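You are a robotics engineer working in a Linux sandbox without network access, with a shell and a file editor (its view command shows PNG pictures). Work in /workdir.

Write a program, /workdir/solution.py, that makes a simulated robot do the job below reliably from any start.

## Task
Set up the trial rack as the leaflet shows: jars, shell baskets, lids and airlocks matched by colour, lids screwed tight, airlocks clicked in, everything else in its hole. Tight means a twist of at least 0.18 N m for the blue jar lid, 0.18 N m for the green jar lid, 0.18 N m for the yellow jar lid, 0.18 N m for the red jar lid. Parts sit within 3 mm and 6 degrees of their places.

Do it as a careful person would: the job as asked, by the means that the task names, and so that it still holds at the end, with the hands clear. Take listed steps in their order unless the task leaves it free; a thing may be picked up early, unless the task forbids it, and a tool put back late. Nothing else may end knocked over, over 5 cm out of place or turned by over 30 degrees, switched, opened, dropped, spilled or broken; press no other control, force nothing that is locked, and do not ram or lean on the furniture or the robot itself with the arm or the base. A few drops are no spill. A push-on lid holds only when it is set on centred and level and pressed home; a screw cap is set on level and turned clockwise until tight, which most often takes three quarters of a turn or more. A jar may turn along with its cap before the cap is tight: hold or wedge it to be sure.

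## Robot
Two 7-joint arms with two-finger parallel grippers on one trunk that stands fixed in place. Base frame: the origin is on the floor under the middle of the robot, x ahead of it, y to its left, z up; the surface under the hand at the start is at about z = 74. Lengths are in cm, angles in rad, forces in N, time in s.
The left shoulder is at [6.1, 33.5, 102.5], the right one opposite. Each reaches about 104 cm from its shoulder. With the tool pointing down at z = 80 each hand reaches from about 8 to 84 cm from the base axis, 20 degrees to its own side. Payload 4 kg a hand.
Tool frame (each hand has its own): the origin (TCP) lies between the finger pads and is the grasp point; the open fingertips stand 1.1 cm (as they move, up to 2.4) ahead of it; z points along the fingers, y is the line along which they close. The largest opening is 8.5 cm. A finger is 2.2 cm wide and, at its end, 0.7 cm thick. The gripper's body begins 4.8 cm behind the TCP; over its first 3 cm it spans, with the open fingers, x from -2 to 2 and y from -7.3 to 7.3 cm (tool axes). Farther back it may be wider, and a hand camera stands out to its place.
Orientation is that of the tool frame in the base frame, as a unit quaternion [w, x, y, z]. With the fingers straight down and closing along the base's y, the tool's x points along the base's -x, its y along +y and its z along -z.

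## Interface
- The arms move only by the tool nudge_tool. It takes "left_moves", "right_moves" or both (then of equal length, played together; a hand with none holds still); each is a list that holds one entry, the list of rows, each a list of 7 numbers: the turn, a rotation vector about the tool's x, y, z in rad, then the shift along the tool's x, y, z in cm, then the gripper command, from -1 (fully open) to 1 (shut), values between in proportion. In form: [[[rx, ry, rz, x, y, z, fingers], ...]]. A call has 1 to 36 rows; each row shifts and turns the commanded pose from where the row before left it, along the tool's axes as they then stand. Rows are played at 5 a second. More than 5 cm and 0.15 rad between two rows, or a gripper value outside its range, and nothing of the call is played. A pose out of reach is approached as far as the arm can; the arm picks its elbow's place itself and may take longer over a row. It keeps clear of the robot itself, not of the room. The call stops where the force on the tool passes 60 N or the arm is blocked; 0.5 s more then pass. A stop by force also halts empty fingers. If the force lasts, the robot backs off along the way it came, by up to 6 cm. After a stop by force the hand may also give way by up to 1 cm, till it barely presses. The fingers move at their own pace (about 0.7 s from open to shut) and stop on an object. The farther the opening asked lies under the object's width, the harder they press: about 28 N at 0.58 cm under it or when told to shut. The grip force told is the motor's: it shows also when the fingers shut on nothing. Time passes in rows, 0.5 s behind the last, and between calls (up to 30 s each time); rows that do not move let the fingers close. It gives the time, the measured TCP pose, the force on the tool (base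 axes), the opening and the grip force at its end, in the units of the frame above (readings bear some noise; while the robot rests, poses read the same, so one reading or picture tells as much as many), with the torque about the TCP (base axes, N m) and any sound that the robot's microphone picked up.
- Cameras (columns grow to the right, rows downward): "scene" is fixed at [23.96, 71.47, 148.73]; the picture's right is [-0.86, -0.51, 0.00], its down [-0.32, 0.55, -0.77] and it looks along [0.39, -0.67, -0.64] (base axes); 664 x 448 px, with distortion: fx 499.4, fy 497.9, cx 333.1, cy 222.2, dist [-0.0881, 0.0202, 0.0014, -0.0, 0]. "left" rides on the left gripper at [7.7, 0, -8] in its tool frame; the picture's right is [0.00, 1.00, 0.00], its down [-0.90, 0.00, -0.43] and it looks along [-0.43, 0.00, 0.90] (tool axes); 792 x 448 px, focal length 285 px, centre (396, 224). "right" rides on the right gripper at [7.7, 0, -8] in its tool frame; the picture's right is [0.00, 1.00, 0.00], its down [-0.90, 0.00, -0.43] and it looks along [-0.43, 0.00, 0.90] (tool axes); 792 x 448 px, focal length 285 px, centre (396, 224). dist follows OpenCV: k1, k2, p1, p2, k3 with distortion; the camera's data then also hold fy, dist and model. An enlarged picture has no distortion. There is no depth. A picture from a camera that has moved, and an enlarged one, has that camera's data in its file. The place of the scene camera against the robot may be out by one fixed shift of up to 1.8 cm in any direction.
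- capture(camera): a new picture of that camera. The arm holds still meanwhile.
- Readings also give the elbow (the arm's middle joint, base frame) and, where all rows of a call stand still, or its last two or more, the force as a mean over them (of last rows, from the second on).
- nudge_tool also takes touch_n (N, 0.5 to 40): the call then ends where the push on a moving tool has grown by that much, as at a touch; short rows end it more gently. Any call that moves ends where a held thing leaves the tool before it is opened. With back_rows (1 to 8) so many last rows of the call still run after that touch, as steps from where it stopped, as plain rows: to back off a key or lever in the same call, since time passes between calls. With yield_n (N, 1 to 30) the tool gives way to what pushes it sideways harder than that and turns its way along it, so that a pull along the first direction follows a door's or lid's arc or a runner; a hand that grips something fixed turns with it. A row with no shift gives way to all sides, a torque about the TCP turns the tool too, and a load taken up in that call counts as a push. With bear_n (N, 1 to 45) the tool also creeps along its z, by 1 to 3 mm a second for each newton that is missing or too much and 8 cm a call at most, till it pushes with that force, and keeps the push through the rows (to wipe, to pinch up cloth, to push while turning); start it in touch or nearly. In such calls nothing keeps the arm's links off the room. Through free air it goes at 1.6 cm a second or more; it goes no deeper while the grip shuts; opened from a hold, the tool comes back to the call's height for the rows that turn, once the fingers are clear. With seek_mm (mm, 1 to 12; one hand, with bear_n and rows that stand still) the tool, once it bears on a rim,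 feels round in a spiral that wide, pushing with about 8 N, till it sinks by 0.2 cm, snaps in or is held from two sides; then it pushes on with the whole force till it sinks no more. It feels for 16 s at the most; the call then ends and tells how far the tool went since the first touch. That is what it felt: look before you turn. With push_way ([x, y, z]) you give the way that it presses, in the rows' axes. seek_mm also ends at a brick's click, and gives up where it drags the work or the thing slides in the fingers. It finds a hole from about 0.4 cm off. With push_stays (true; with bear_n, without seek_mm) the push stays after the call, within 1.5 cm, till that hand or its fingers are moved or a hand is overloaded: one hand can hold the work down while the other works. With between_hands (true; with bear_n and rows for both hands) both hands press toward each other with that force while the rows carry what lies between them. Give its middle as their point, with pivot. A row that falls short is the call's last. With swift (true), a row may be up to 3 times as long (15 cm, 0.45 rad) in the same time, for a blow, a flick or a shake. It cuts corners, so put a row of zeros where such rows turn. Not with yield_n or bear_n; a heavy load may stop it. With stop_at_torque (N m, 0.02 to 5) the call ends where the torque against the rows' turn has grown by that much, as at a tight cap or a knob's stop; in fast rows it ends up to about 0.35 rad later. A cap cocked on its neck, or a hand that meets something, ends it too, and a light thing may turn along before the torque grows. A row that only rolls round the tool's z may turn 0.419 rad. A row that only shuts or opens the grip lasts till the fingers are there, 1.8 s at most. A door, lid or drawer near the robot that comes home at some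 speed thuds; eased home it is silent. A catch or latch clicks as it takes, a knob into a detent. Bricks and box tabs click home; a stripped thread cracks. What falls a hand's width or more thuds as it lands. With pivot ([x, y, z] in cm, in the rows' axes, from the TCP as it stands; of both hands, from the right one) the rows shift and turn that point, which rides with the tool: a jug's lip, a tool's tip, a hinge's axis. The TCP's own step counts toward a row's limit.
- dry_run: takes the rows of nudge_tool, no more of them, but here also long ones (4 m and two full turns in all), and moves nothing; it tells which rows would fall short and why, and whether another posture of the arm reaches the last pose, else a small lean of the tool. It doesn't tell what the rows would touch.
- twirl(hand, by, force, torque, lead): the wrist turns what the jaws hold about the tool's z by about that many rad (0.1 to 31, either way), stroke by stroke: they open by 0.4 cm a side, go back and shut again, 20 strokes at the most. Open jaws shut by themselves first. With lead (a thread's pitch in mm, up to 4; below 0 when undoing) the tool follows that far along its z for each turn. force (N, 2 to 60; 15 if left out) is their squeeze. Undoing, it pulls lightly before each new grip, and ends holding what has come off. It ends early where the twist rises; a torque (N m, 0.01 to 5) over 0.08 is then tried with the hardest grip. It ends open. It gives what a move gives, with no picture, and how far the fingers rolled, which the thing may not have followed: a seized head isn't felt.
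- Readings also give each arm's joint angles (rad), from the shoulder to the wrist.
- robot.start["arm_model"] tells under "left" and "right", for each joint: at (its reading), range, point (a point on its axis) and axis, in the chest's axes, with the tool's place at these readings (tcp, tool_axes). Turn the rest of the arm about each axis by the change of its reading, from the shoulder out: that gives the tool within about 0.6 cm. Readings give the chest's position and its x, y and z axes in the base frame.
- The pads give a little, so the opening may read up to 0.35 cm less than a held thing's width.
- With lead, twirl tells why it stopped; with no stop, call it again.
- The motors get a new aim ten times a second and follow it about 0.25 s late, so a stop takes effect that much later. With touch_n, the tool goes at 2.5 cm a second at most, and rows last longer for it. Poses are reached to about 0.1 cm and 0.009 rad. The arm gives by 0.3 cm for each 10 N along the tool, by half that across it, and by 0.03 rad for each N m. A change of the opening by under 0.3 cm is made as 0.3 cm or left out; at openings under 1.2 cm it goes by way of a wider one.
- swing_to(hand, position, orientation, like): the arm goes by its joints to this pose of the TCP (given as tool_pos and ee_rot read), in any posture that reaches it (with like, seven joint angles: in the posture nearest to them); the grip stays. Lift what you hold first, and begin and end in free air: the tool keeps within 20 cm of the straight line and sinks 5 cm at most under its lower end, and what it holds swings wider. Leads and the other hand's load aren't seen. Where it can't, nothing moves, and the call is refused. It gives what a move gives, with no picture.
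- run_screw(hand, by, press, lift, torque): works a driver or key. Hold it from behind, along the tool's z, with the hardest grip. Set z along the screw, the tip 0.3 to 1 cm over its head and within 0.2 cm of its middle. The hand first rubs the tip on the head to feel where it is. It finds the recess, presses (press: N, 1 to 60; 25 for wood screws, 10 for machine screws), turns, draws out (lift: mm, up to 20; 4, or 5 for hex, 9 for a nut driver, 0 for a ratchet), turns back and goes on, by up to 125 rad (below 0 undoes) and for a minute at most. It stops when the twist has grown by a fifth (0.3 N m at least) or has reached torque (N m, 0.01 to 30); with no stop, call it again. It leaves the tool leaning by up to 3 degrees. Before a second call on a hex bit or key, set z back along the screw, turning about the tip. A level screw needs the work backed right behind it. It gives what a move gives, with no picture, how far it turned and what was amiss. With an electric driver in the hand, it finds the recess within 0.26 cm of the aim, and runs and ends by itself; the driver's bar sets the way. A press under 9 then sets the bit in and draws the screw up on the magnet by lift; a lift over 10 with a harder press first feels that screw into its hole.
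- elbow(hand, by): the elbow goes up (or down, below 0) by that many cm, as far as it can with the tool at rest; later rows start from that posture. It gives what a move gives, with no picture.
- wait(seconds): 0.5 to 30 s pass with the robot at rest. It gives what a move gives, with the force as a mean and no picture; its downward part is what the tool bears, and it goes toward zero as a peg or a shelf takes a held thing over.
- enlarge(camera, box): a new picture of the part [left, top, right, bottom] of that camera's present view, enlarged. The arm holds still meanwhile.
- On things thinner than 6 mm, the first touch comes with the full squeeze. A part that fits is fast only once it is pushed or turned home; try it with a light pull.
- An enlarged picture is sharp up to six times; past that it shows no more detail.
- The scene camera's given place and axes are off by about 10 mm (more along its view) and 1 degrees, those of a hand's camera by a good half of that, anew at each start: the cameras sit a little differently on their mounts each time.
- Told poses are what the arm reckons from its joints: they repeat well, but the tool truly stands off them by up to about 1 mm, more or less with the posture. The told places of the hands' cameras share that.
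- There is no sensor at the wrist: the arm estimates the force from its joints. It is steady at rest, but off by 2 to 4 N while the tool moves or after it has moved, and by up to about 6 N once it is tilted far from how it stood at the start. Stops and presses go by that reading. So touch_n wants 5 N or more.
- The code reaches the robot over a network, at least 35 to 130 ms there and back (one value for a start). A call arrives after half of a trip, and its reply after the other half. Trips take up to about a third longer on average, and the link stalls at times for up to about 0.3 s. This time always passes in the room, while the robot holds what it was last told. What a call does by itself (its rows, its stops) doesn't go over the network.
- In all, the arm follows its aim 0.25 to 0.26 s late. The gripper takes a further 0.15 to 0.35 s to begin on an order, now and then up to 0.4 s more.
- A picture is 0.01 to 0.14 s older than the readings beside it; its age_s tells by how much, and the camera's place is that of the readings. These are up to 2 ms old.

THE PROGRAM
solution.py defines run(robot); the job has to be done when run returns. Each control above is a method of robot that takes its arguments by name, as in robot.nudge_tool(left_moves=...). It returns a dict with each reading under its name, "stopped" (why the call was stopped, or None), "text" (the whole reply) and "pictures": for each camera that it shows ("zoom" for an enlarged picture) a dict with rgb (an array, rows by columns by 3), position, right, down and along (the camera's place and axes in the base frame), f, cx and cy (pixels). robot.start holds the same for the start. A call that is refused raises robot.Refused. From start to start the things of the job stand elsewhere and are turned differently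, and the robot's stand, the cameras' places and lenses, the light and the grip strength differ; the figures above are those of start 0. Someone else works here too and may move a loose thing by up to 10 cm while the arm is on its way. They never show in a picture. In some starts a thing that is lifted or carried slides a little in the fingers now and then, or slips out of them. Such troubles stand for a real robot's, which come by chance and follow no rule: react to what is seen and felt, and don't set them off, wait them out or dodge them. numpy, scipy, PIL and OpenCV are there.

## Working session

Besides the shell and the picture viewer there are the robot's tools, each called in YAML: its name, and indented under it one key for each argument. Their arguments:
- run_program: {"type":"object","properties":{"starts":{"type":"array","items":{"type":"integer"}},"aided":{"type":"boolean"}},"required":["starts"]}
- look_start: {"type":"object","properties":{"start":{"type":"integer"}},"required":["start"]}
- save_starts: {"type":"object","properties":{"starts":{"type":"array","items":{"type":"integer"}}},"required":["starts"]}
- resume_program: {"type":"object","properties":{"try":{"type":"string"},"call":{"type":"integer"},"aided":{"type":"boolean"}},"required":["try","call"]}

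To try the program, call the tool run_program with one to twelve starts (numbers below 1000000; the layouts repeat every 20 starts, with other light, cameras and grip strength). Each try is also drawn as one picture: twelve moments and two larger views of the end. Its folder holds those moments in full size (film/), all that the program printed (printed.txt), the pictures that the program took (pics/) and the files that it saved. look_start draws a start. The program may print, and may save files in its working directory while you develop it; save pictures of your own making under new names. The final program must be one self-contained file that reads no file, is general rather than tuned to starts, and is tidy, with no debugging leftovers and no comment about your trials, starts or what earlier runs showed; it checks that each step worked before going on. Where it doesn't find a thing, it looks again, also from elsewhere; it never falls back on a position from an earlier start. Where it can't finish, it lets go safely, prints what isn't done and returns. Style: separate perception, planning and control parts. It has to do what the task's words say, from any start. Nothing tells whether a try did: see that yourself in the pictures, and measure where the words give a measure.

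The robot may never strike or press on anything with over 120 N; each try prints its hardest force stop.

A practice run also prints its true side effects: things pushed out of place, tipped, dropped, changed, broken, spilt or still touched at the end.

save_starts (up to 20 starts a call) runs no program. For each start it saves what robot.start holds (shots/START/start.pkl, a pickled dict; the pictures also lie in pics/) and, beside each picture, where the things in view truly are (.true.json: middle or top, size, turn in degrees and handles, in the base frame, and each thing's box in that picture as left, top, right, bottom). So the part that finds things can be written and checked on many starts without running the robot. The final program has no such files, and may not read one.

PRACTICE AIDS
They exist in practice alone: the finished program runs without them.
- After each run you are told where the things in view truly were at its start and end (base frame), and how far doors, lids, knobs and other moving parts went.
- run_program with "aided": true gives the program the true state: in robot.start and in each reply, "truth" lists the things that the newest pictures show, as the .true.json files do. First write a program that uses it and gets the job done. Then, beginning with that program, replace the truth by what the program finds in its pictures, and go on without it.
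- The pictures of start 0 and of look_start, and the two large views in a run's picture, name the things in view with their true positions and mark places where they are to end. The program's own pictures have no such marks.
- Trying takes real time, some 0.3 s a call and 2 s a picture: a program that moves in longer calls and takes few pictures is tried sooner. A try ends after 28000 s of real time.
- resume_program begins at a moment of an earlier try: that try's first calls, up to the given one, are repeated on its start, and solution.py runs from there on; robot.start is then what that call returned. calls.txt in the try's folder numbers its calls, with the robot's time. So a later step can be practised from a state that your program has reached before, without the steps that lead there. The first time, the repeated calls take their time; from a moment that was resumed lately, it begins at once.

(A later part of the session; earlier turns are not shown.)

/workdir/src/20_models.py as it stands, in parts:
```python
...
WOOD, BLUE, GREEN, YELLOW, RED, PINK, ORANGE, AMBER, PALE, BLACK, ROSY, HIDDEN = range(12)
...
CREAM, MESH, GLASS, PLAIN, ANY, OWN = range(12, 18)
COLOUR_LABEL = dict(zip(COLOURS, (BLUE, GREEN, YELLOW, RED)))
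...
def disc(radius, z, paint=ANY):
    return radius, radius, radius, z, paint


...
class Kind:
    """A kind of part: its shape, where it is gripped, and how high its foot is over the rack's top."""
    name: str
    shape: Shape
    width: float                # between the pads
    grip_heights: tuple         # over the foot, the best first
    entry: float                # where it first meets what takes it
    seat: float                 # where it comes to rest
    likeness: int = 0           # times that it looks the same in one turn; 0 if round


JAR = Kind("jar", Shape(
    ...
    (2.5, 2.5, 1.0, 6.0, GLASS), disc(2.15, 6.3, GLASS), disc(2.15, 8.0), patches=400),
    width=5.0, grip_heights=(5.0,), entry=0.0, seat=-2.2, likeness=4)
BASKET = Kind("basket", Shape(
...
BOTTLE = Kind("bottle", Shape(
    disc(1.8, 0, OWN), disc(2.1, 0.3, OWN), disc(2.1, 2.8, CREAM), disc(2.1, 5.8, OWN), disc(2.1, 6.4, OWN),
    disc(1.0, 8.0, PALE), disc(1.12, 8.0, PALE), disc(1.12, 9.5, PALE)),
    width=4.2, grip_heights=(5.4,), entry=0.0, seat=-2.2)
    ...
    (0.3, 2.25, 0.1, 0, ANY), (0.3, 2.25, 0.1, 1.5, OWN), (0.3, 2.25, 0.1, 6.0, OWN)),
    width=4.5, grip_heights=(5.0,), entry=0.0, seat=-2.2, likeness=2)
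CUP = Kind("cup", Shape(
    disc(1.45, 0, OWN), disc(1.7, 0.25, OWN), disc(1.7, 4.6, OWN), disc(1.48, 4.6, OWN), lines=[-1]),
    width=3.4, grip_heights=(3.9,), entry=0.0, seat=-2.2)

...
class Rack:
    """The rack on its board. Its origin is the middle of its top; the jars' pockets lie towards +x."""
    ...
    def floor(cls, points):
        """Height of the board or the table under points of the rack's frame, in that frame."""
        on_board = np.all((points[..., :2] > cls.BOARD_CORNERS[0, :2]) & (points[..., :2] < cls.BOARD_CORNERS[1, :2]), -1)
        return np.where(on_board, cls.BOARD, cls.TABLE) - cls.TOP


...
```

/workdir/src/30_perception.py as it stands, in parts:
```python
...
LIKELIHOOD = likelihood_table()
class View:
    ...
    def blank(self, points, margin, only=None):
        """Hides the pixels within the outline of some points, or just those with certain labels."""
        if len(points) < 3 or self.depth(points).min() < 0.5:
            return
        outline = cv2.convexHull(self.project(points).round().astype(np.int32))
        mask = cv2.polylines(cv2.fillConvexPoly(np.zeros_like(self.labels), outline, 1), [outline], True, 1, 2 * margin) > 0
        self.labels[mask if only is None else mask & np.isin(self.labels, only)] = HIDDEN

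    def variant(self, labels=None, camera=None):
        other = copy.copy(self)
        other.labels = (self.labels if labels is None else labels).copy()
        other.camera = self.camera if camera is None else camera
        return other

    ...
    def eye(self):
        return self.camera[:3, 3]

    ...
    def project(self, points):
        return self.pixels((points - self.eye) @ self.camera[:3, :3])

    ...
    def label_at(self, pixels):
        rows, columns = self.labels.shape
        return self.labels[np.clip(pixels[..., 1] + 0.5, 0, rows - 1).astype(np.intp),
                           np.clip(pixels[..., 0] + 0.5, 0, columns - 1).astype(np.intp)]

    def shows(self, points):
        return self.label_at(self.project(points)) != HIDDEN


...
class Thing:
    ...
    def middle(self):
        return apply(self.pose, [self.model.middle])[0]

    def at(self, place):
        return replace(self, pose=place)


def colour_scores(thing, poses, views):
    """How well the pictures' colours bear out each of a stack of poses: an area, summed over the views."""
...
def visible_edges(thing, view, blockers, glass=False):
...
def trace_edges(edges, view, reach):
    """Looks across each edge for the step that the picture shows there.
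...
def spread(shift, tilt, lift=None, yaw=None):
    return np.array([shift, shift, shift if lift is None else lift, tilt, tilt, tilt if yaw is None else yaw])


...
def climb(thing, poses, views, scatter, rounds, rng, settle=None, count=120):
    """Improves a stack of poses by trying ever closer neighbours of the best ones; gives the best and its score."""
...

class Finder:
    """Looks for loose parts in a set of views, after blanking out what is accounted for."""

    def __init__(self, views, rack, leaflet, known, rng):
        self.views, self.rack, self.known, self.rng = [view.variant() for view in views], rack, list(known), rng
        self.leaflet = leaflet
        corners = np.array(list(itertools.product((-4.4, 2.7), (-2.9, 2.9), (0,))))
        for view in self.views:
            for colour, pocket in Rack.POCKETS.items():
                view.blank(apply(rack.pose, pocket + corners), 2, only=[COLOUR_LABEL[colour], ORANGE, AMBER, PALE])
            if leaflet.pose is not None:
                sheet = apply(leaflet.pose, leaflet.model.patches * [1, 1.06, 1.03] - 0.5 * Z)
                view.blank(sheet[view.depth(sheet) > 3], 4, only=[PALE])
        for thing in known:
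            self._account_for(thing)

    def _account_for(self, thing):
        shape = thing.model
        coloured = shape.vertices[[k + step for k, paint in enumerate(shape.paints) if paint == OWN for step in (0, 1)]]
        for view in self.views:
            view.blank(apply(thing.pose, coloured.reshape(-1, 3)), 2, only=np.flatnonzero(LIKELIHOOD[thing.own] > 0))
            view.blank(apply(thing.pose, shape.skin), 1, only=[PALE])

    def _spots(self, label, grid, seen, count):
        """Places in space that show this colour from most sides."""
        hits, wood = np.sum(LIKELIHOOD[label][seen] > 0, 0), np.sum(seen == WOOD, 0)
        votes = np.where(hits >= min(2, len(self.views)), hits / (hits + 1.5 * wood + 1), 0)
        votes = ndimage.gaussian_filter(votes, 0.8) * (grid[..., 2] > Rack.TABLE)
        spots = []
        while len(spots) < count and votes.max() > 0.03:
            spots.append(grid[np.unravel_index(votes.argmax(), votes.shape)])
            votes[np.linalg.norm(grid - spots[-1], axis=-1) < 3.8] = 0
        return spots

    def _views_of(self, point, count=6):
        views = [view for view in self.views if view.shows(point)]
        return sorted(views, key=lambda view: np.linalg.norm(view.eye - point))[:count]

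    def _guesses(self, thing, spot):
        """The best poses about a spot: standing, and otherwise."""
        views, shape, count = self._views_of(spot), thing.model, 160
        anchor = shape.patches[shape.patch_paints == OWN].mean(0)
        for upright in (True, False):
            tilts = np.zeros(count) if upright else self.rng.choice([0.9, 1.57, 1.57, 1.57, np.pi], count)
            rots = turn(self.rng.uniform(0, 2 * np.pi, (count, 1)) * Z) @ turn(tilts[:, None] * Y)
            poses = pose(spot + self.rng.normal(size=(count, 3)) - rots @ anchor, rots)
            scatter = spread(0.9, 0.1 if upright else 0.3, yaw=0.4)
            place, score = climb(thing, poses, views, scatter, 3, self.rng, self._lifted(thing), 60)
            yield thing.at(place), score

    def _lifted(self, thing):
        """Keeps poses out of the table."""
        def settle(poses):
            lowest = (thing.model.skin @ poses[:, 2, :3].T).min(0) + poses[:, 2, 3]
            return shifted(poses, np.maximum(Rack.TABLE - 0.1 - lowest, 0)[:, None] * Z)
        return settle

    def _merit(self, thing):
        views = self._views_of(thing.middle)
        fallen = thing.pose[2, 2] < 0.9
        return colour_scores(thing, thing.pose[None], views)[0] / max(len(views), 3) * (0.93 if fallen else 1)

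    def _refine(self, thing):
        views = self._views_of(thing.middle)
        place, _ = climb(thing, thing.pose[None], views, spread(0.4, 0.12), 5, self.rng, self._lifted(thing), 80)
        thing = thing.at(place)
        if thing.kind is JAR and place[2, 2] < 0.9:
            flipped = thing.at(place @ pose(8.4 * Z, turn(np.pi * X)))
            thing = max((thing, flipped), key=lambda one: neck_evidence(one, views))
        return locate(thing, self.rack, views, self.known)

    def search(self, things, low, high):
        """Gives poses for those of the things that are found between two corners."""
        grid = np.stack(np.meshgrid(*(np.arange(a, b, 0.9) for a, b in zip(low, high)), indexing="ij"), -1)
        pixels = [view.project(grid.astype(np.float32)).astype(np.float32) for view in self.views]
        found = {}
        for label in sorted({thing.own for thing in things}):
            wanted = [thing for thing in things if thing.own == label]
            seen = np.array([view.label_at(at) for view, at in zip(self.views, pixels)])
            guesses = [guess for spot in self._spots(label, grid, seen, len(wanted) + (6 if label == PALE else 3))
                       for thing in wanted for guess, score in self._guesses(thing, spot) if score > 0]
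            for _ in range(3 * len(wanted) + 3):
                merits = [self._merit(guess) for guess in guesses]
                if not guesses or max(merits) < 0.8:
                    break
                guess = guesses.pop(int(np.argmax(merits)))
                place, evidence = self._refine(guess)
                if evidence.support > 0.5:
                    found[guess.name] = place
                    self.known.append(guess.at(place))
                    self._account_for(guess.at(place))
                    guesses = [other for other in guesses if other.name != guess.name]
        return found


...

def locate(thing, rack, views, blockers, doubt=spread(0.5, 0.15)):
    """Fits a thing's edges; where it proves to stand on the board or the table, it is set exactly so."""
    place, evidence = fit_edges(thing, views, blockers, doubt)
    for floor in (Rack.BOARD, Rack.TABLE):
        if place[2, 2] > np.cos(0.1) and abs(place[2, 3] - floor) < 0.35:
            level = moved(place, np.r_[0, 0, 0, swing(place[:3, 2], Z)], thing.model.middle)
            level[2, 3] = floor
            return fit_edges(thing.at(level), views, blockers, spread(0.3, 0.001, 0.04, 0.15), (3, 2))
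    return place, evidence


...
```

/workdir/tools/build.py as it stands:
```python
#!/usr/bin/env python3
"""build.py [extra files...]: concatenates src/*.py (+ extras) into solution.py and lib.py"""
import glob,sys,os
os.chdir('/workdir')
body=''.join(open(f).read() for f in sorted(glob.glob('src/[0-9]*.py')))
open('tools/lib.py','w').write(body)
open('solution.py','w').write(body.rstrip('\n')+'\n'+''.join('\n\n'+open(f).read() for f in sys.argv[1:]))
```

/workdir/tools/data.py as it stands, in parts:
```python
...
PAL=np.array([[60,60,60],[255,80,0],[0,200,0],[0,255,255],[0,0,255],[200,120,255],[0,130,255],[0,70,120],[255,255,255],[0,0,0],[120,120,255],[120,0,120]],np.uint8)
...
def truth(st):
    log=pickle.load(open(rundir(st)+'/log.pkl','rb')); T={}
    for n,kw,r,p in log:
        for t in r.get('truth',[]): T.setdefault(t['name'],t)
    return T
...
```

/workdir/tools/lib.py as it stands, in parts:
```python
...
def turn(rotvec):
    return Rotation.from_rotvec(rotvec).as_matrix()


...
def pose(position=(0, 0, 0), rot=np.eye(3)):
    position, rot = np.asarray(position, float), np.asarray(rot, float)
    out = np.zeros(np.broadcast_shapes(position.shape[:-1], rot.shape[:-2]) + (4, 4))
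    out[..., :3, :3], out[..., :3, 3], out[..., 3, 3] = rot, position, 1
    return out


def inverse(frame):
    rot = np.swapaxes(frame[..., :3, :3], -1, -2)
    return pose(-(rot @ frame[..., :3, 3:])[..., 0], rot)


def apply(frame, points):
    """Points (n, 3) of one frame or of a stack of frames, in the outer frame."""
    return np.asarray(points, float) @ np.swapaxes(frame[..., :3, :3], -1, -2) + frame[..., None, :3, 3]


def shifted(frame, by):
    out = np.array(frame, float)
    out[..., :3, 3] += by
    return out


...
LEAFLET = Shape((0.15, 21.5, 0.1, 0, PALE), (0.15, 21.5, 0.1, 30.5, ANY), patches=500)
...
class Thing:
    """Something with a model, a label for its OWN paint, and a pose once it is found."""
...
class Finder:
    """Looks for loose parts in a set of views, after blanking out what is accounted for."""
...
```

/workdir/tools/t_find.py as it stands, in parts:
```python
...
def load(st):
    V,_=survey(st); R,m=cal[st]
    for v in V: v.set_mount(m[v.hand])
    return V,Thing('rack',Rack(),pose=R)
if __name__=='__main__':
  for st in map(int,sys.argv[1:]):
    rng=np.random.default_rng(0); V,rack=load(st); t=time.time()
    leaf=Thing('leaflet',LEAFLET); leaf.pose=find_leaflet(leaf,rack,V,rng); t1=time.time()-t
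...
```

View /tmp/a.png

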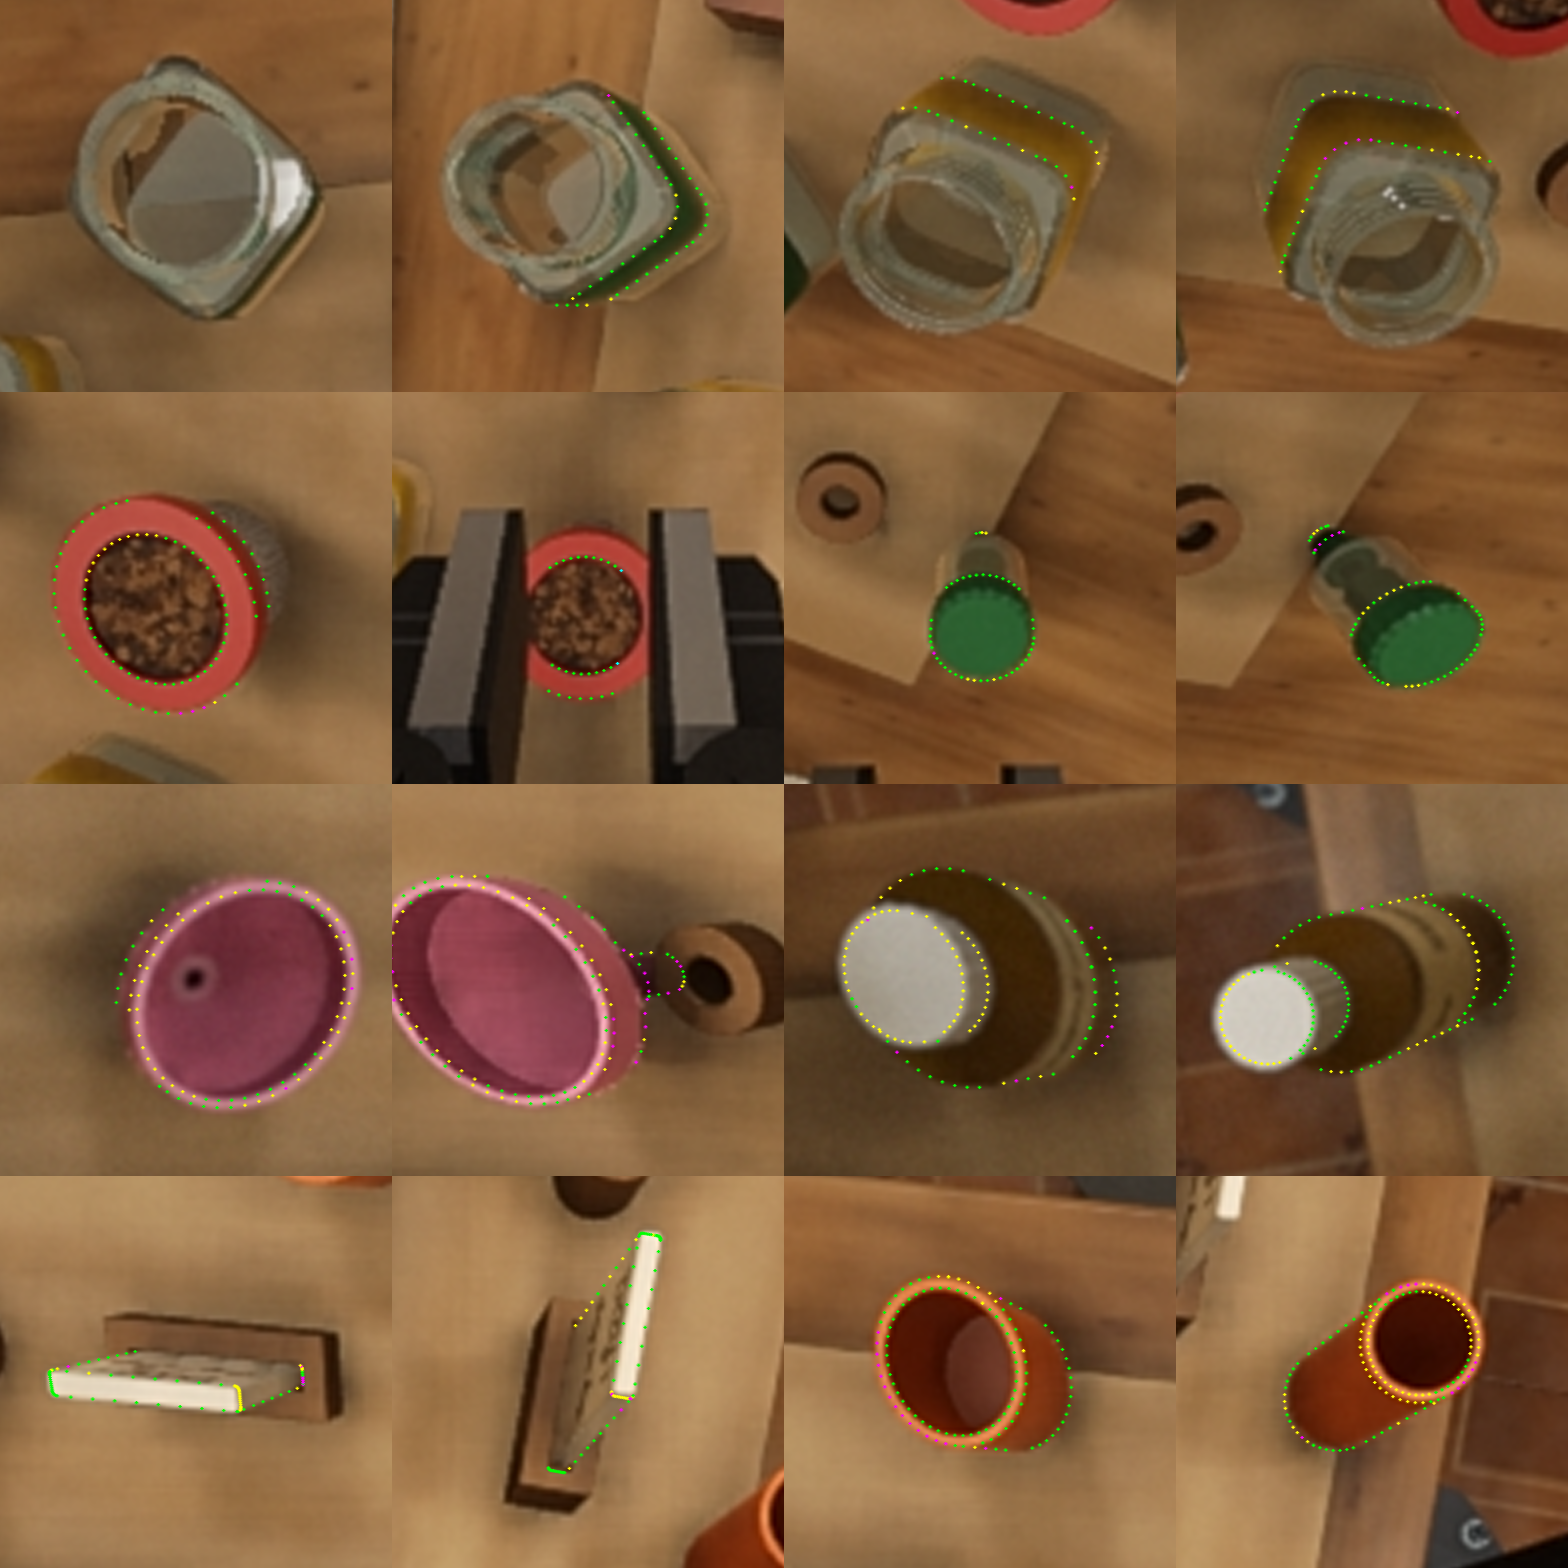

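```bash
cd /workdir && python3 - <<'E'
p='src/20_models.py'; s=open(p).read()
s=s.replace("disc(2.1, 2.8, CREAM), disc(2.1, 5.8, OWN)","disc(2.1, 3.0, CREAM), disc(2.1, 5.8, OWN)")
s=s.replace("disc(1.12, 8.0, PALE), disc(1.12, 9.5, PALE)","disc(1.18, 8.0, PALE), disc(1.18, 9.5, PALE)")
s=s.replace("disc(1.7, 4.6, OWN), disc(1.48, 4.6, OWN)","disc(1.7, 4.55, OWN), disc(1.45, 4.55, OWN)")
s=s.replace('''        """Height of the board or the table under points of the rack's frame, in that frame."""
        on_board = np.all((points[..., :2] > cls.BOARD_CORNERS[0, :2]) & (points[..., :2] < cls.BOARD_CORNERS[1, :2]), -1)
        return np.where(on_board, cls.BOARD, cls.TABLE) - cls.TOP
''','''        """Height of the rack, the board or the table under points of the rack's frame, in that frame."""
        on_rack = np.all(np.abs(points[..., :2]) < cls.HALF, -1)
        on_board = np.all((points[..., :2] > cls.BOARD_CORNERS[0, :2]) & (points[..., :2] < cls.BOARD_CORNERS[1, :2]), -1)
        return np.select([on_rack, on_board], [cls.TOP, cls.BOARD], cls.TABLE) - cls.TOP
''')
open(p,'w').write(s)
p='src/30_perception.py'; s=open(p).read()
s=s.replace('''    def variant(self, labels=None, camera=None):''','''    def blank_wide_patches(self, label, area):
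        """Hides the patches of one label that are larger than this area, if they lie at the rack's height."""
        count, patches = cv2.connectedComponents((self.labels == label).astype(np.uint8))
        rows, columns = np.nonzero(patches)
        rays = np.c_[(np.c_[columns, rows] - self.centre) / self.focal, np.ones(len(rows))]
        depths = (self.eye[2] - Rack.TOP) / np.maximum(-rays @ self.camera[2, :3], 0.3)
        areas = np.bincount(patches[rows, columns], (depths / self.focal) ** 2 / np.linalg.norm(rays, axis=1), count)
        self.labels[(areas > area)[patches]] = HIDDEN

    def variant(self, labels=None, camera=None):''')
a=s.index("class Finder:"); b=s.index("def locate(")
s=s[:a]+'''class Finder:
    """Looks for loose parts in a set of views, after blanking out what is accounted for."""

    def __init__(self, views, rack, leaflet, known, rng):
        self.whole_views, self.views = views, [view.variant() for view in views]
        self.rack, self.known, self.rng = rack, list(known), rng
        corners = np.array(list(itertools.product((-4.4, 2.7), (-2.9, 2.9), (0,))))
        for view in self.views:
            view.blank_wide_patches(YELLOW, 150)
            view.blank_wide_patches(PALE, 100)
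            for colour, pocket in Rack.POCKETS.items():
                view.blank(apply(rack.pose, pocket + corners), 2, only=[COLOUR_LABEL[colour], ORANGE, AMBER, PALE])
        for thing in known:
            self._account_for(thing)

    def _account_for(self, thing):
        shape = thing.model
        coloured = shape.vertices[[k + step for k, paint in enumerate(shape.paints) if paint == OWN for step in (0, 1)]]
        for view in self.views:
            view.blank(apply(thing.pose, coloured.reshape(-1, 3)), 2, only=np.flatnonzero(LIKELIHOOD[thing.own] > 0))
            view.blank(apply(thing.pose, shape.skin), 1, only=[PALE])

    def _spots(self, label, grid, seen, count):
        """Places in space that show this colour from most sides."""
        hits, wood = np.sum(LIKELIHOOD[label][seen] > 0, 0), np.sum(seen == WOOD, 0)
        votes = np.where(hits >= min(2, len(self.views)), hits / (hits + 1.5 * wood + 1), 0)
        votes = ndimage.gaussian_filter(votes, 0.8) * (grid[..., 2] > Rack.TABLE)
        spots = []
        while len(spots) < count and votes.max() > 0.03:
            spots.append(grid[np.unravel_index(votes.argmax(), votes.shape)])
            votes[np.linalg.norm(grid - spots[-1], axis=-1) < 3.8] = 0
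        return spots

    def _guesses(self, thing, spot):
        """The best poses about a spot: standing, and otherwise."""
        views, shape, count = nearest_views(self.whole_views, spot), thing.model, 160
        views = [self.views[self.whole_views.index(view)] for view in views]
        anchor = shape.patches[shape.patch_paints == OWN].mean(0)
        for upright in (True, False):
            tilts = np.zeros(count) if upright else self.rng.choice([0.9, 1.57, 1.57, 1.57, np.pi], count)
            rots = turn(self.rng.uniform(0, 2 * np.pi, (count, 1)) * Z) @ turn(tilts[:, None] * Y)
            poses = pose(spot + self.rng.normal(size=(count, 3)) - rots @ anchor, rots)
            scatter = spread(0.9, 0.1 if upright else 0.3, yaw=0.4)
            place, score = climb(thing, poses, views, scatter, 3, self.rng, self._settled(thing), 60)
            yield thing.at(place), score

    def _settled(self, thing):
        """Keeps poses out of the table, and from floating far over what lies under them."""
        def settle(poses):
            lowest = (thing.model.skin @ poses[:, 2, :3].T).min(0) + poses[:, 2, 3]
            under = Rack.floor(apply(inverse(self.rack.pose), poses[:, :3, 3]) * [0.8, 0.9, 1]) + Rack.TOP
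            return shifted(poses, (np.clip(lowest, Rack.TABLE - 0.1, under + 2.0) - lowest)[:, None] * Z)
        return settle

    def _views_of(self, thing):
        return [self.views[self.whole_views.index(view)] for view in nearest_views(self.whole_views, thing.middle)]

    def _merit(self, thing):
        views = self._views_of(thing)
        fallen = thing.pose[2, 2] < 0.9
        return colour_scores(thing, thing.pose[None], views)[0] / max(len(views), 3) * (0.9 if fallen else 1)

    def _refine(self, thing):
        place, _ = climb(thing, thing.pose[None], self._views_of(thing), spread(0.4, 0.12), 5, self.rng, self._settled(thing), 80)
        thing, views = thing.at(place), nearest_views(self.whole_views, thing.middle)
        thing = thing.at(locate(thing, views, self.known)[0])
        if thing.kind.reversed_about:
            both = [thing, thing.at(thing.pose @ pose(2 * thing.kind.reversed_about * Z, turn(np.pi * X)))]
            both = [one.at(locate(one, views, self.known)[0]) for one in both if one.pose[2, 2] > -0.45]
            thing = max(both, key=lambda one: outline_strength(one, self.whole_views, self.known))
        return locate(thing, views, self.known)

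    def search(self, things, low, high):
        """Gives poses for those of the things that are found between two corners."""
        grid = np.stack(np.meshgrid(*(np.arange(a, b, 0.9) for a, b in zip(low, high)), indexing="ij"), -1)
        pixels = [view.project(grid.astype(np.float32)).astype(np.float32) for view in self.views]
        found = {}
        for label in sorted({thing.own for thing in things}):
            wanted = [thing for thing in things if thing.own == label]
            seen = np.array([view.label_at(at) for view, at in zip(self.views, pixels)])
            guesses = [guess for spot in self._spots(label, grid, seen, len(wanted) + (6 if label == PALE else 3))
                       for thing in wanted for guess, score in self._guesses(thing, spot) if score > 0]
            for _ in range(3 * len(wanted) + 3):
                merits = [self._merit(guess) for guess in guesses]
                if not guesses or max(merits) < 0.8:
                    break
                guess = guesses.pop(int(np.argmax(merits)))
                place, evidence = self._refine(guess)
                if DEBUG: print("   ", guess.name, round(max(merits), 1), guess.middle.round(1), guess.pose[2, 2].round(2), "->", guess.at(place).middle.round(1), place[2, 2].round(2), round(evidence.support, 2), evidence.fitting, round(self._merit(guess.at(place)), 1))
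                if evidence.support > 0.6:
                    found[guess.name] = place
                    self.known.append(guess.at(place))
                    self._account_for(guess.at(place))
                    guesses = [other for other in guesses if other.name != guess.name]
        return found


DEBUG = False


def nearest_views(views, point, count=6):
    return sorted((view for view in views if view.shows(point)), key=lambda view: np.linalg.norm(view.eye - point))[:count]


def outline_strength(thing, views, blockers):
    """How strongly the pictures show all of a thing's edges, the faint ones of glass too."""
    strengths = [np.zeros(20)]
    for view in views:
        edges = visible_edges(thing, view, blockers, glass=True)
        if len(edges.points):
            _, offsets, trust, _ = trace_edges(edges, view, 2)
            strengths.append(np.where(np.abs(offsets) < 1.0, trust, 0))
    if DEBUG: print("      strength", thing.name, thing.pose[:3, 2].round(2), np.concatenate(strengths).mean().round(3), np.concatenate(strengths).sum().round())
    return np.concatenate(strengths).mean()


'''+s[b:]
s=s.replace("def locate(thing, rack, views","def locate(thing, views")
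open(p,'w').write(s)
p='src/20_models.py'; s=open(p).read()
s=s.replace('''0 if round
''','''0 if round
    reversed_about: float = 0   # its colours look the same when it is turned end for end about this height
''')
s=s.replace("seat=-2.2, likeness=4)","seat=-2.2, likeness=4, reversed_about=4.33)")
s=s.replace("width=3.4, grip_heights=(3.9,), entry=0.0, seat=-2.2)","width=3.4, grip_heights=(3.9,), entry=0.0, seat=-2.2, reversed_about=2.3)")
s=s.replace("seat=-2.2, likeness=2)","seat=-2.2, likeness=2)")
open(p,'w').write(s)
p='tools/t_find.py'; s=open(p).read()
s=s.replace("if __name__=='__main__':\n","if __name__=='__main__':\n  import os; lib.DEBUG='DEBUG' in os.environ\n")
open(p,'w').write(s)
E
python3 tools/build.py; cd tools; export OMP_NUM_THREADS=1; (python3 t_find.py $(seq 20 29) > /tmp/o1 2>&1 & python3 t_find.py $(seq 30 39) > /tmp/o2 2>&1; wait); cat /tmp/o1 /tmp/o2
```

```text
20 0.8 18.1 leaf [24. 25.] med 0.05 red basket MISSING; marker e[-12.8  17.1  -2.1] tilt 120/0 dyaw 0
21 0.7 17.0 leaf [29. 13.] med 0.08 yellow basket MISSING; blue airlock e[ 0.3 -0.3  0.1] tilt 8/0 dyaw 0; green airlock e[0.4 0.2 0.1] tilt 7/0 dyaw 0; (yellow airlock 8); marker e[ 41.6 -12.4  -0.7] tilt 24/0 dyaw 0
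22 0.5 17.0 leaf [16. 15.] med 0.11 red basket MISSING; green airlock e[0.7 1.4 0.6] tilt 43/0 dyaw 0; (red airlock 41); marker e[ 32.9 -10.2  -3.3] tilt 86/0 dyaw 0
23 0.6 15.9 leaf [26. 26.] med 0.11 yellow basket MISSING; red basket MISSING; blue airlock MISSING; red airlock MISSING; marker e[ 32.8 -46.   -0.1] tilt 171/0 dyaw 0
24 0.8 17.4 leaf [28. 20.] med 0.17 red basket MISSING; blue lid e[ 0.1 -0.  -0.4] tilt 1/0 dyaw 0; (red airlock 57); marker e[35.4 -5.6 -0.6] tilt 134/0 dyaw 0
25 0.7 19.1 leaf [29. 20.] med 0.07 red jar MISSING; green basket MISSING; red basket MISSING; marker MISSING
26 0.8 16.5 leaf [22. 22.] med 0.13 red basket MISSING; yellow airlock e[ 0.4  0.3 -0.1] tilt 13/0 dyaw 0; (red airlock 41); marker e[30.5 -4.  -0.6] tilt 28/0 dyaw 0
27 0.7 16.1 leaf [24. 27.] med 0.11 red jar MISSING; red basket MISSING; blue airlock e[ 0.3 -0.2 -0. ] tilt 7/0 dyaw 0; green airlock e[1.2 1.6 0.4] tilt 45/0 dyaw 0; marker e[ 17.6 -36.6   1. ] tilt 53/0 dyaw 0
28 0.8 16.9 leaf [28. 18.] med 0.11 yellow basket MISSING; red basket MISSING; marker e[33.1 19.1 -0.5] tilt 40/0 dyaw 0
29 0.8 17.7 leaf [27. 10.] med 0.08 yellow jar MISSING; red basket MISSING; marker e[ 41.7 -10.2   1.4] tilt 10/0 dyaw 0
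30 0.9 16.9 leaf [27. 13.] med 0.11 yellow jar e[ 0.2 -0.1  0. ] tilt 0/0 dyaw -0; yellow basket MISSING; red basket MISSING; green airlock e[1.  1.3 0.5] tilt 41/0 dyaw 0; marker e[39.2 -9.1 -0.8] tilt 9/0 dyaw 0
31 0.7 18.6 leaf [30. 18.] med 0.15 blue basket e[-0.2  0.  -0. ] tilt 0/0 dyaw 0; yellow basket MISSING; red basket MISSING; green airlock e[-0.3  0.   0. ] tilt 0/0 dyaw 0; marker e[39.  -6.9 -0.2] tilt 153/0 dyaw 0
32 0.7 17.1 leaf [30. 15.] med 0.13 yellow jar MISSING; yellow basket MISSING; red basket MISSING; bottle e[ 0.1 -0.5 -0.1] tilt 90/90 dyaw 0; marker e[ 22.6 -58.4  -3.1] tilt 92/0 dyaw 0
33 0.7 20.4 leaf [23. 14.] med 0.15 yellow basket MISSING; (yellow airlock 10); red airlock MISSING; marker e[ 45.  -11.   -0.9] tilt 16/0 dyaw 0
34 0.7 15.6 leaf [33. 15.] med 0.09 red jar MISSING; yellow basket MISSING; red basket e[ 17.2 -63.7   0.6] tilt 133/0 dyaw 0; blue airlock e[-0.2 -1.6 -0. ] tilt 81/88 dyaw 0; (yellow airlock 10); marker e[ 41.2 -12.5  -0.5] tilt 25/0 dyaw 0
35 0.8 18.9 leaf [27. 24.] med 0.12 blue basket e[-0.2  1.2 -0.1] tilt 22/0 dyaw 0; yellow basket MISSING; red basket MISSING; green airlock e[0.  0.1 0.3] tilt 89/88 dyaw 0; marker e[ 32.9 -55.9  -2.2] tilt 83/0 dyaw 0
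36 0.8 18.8 leaf [29. 23.] med 0.08 blue jar e[ 0.6 -0.   0.1] tilt 90/90 dyaw 0; red jar MISSING; yellow basket MISSING; red basket MISSING; (red lid 18); (red airlock 9); marker MISSING
37 0.8 14.8 leaf [22. 11.] med 0.10 red jar MISSING; yellow basket MISSING; red basket MISSING; (yellow airlock 12); (red airlock 51); marker e[ 19.1 -35.7   1.4] tilt 60/0 dyaw 0
38 0.5 16.5 leaf [26. 26.] med 0.08 yellow basket MISSING; red basket MISSING; red airlock MISSING; marker e[-0.1  0.3  1.9] tilt 7/0 dyaw 0
39 0.6 14.4 leaf [19. 15.] med 0.07 red basket MISSING; green airlock e[0.3 0.2 0.1] tilt 7/0 dyaw 0; marker e[ 36.7 -10.2  -0.8] tilt 21/0 dyaw 0
```

```bash
cd /workdir/tools; export OMP_NUM_THREADS=1; DEBUG=1 python3 t_find.py 23 | cut -c1-170; cat > t_lab.py <<'E'
from t_find import *
st=int(sys.argv[1]); V,rack=load(st); leaf=Thing('leaflet',LEAFLET); leaf.pose=pickle.load(open(f'/tmp/found{st}.pkl','rb'))[0]
F=Finder(V,rack,leaf,[],np.random.default_rng(0))
cv2.imwrite('/tmp/a.png',np.vstack([np.hstack([F.views[i].rgb[:,:,::-1],PAL[F.views[i].labels]]) for i in map(int,sys.argv[2:])]))
E
python3 t_lab.py 23 1 3 8
```

```text
    blue lid 20.7 [45.3 26.9 77. ] 1.0 -> [45.4 26.9 76.8] 1.0 0.97 261 17.7
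    blue basket 10.7 [53.2 43.4 78.4] 1.0 -> [53.3 43.3 78.5] 1.0 0.9 451 10.5
      strength blue jar [0. 0. 1.] 0.715 653.0
    blue jar 5.9 [ 63.2 -22.8  78.5] 1.0 -> [ 63.1 -22.9  78.9] 1.0 0.96 243 6.3
    green lid 19.7 [ 37.9 -28.   76.7] 1.0 -> [ 38.  -27.9  76.8] 1.0 0.99 342 19.8
    green basket 8.0 [ 55.3 -31.1  78.2] 1.0 -> [ 55.1 -31.   78.5] 1.0 0.94 510 8.0
    green airlock 5.7 [70.1 39.6 77. ] 1.0 -> [70.1 39.5 77.1] 1.0 0.92 218 5.7
      strength green jar [ 0. -0.  1.] 0.662 479.0
    green jar 4.0 [63.2 22.9 79. ] -1.0 -> [63.  23.1 78.9] 1.0 0.92 180 4.3
    yellow lid 18.7 [ 46.  -31.   76.8] 1.0 -> [ 46.  -31.   76.8] 1.0 0.97 227 18.7
    yellow airlock 5.5 [54.5 23.3 78.4] 1.0 -> [54.5 23.1 78. ] 1.0 0.84 192 5.9
      strength yellow jar [ 0. -0.  1.] 0.656 457.0
    yellow jar 2.8 [66.6 30.6 79.2] -1.0 -> [66.5 30.5 78.9] 1.0 0.94 185 4.2
    red lid 14.8 [41.8 20.1 77. ] 1.0 -> [41.9 20.2 76.8] 1.0 0.99 469 14.2
      strength red jar [ 0. -0.  1.] 0.665 564.0
    red jar 4.7 [ 67.9 -32.9  78.6] 0.99 -> [ 67.5 -32.8  78.9] 1.0 0.95 240 4.2
    red airlock 1.8 [ 62.1 -12.2  76.3] 0.69 -> [ 62.6 -12.3  76.6] 0.67 0.41 106 1.4
    red airlock 0.9 [ 61.4 -13.5  77. ] 1.0 -> [ 61.4 -13.2  77.2] 0.98 0.37 107 1.1
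    funnel 16.0 [37.   9.2 77.7] 1.0 -> [37.1  9.3 77.8] 1.0 0.84 367 16.7
      strength cup [-0. -0.  1.] 0.795 628.0
    cup 10.5 [48.3 -1.1 77.3] 0.99 -> [48.3 -1.1 77.2] 1.0 0.86 656 9.9
    bottle 10.4 [40.1 -8.7 79.7] 1.0 -> [40.1 -8.9 79.7] 1.0 0.95 637 10.7
    marker 2.5 [84.  23.3 78.3] 0.64 -> [84.5 22.5 78.5] 0.7 0.51 210 1.2
    marker 2.1 [ 76.9 -42.5  77.3] -0.98 -> [ 76.8 -42.   77.8] -0.99 0.63 196 2.1
23 0.8 17.7 leaf [26. 26.] med 0.11 yellow basket MISSING; red basket MISSING; blue airlock MISSING; red airlock MISSING; marker e[ 32.8 -46.   -0.1] tilt 171/0 dyaw 0
```

View /tmp/a.png

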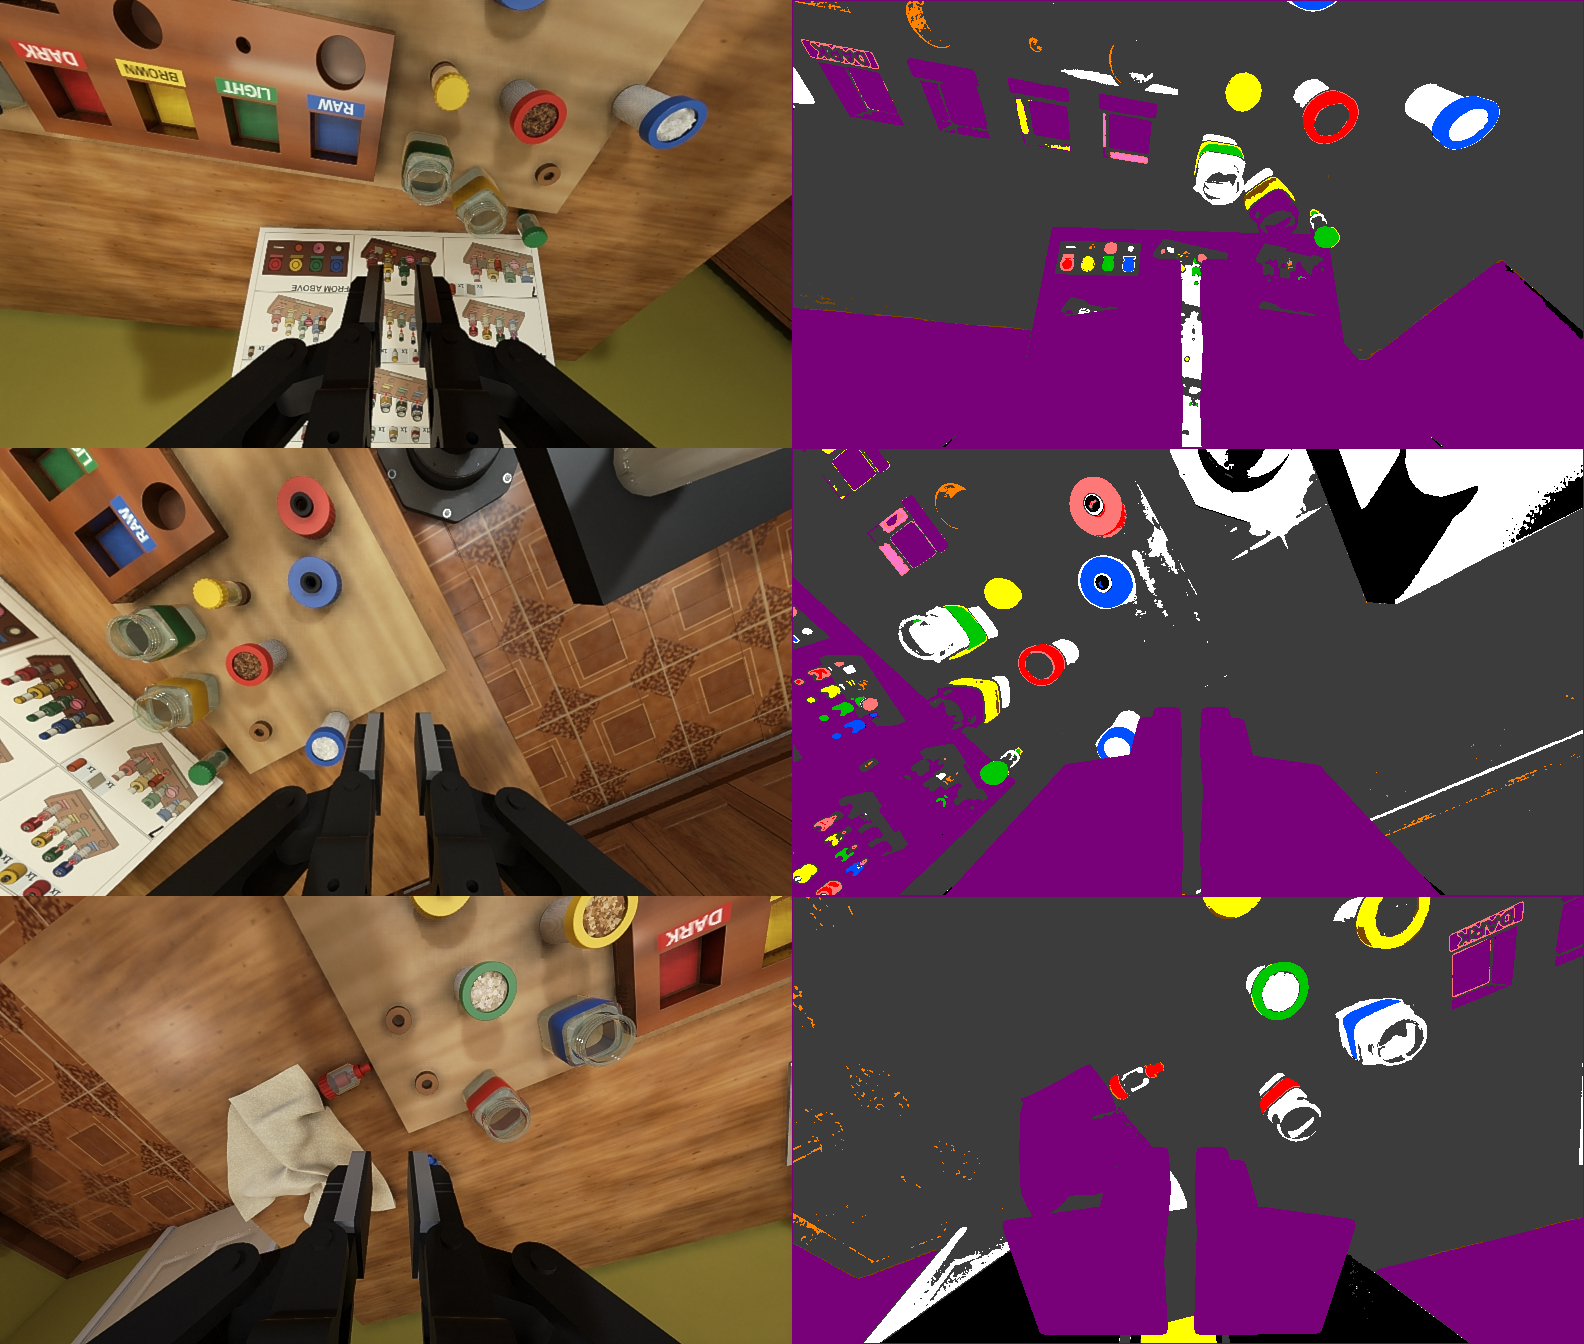

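```bash
cd /workdir/tools; export OMP_NUM_THREADS=1; cat > t_mk.py <<'E'
from t_find import *
rows=[]
for st in (20,25,31,36):
    V,rack=load(st); c=np.array(truth(st)['batch marker']['centre']); a=[];b=[]
    for v in nearest_views(V,c,8):
        p=v.project(c).round().astype(int); w=48
        f=lambda im: cv2.resize(cv2.copyMakeBorder(im,w,w,w,w,0)[p[1]:p[1]+2*w,p[0]:p[0]+2*w],None,fx=2,fy=2,interpolation=cv2.INTER_NEAREST)
        a.append(f(v.rgb[:,:,::-1].copy())); b.append(f(PAL[v.labels]))
    while len(a)<8: a.append(0*a[0]); b.append(0*a[0])
    rows+=[np.hstack(a),np.hstack(b)]
cv2.imwrite('/tmp/a.png',np.vstack(rows))
E
python3 t_mk.py
```

```text
(no output)
```

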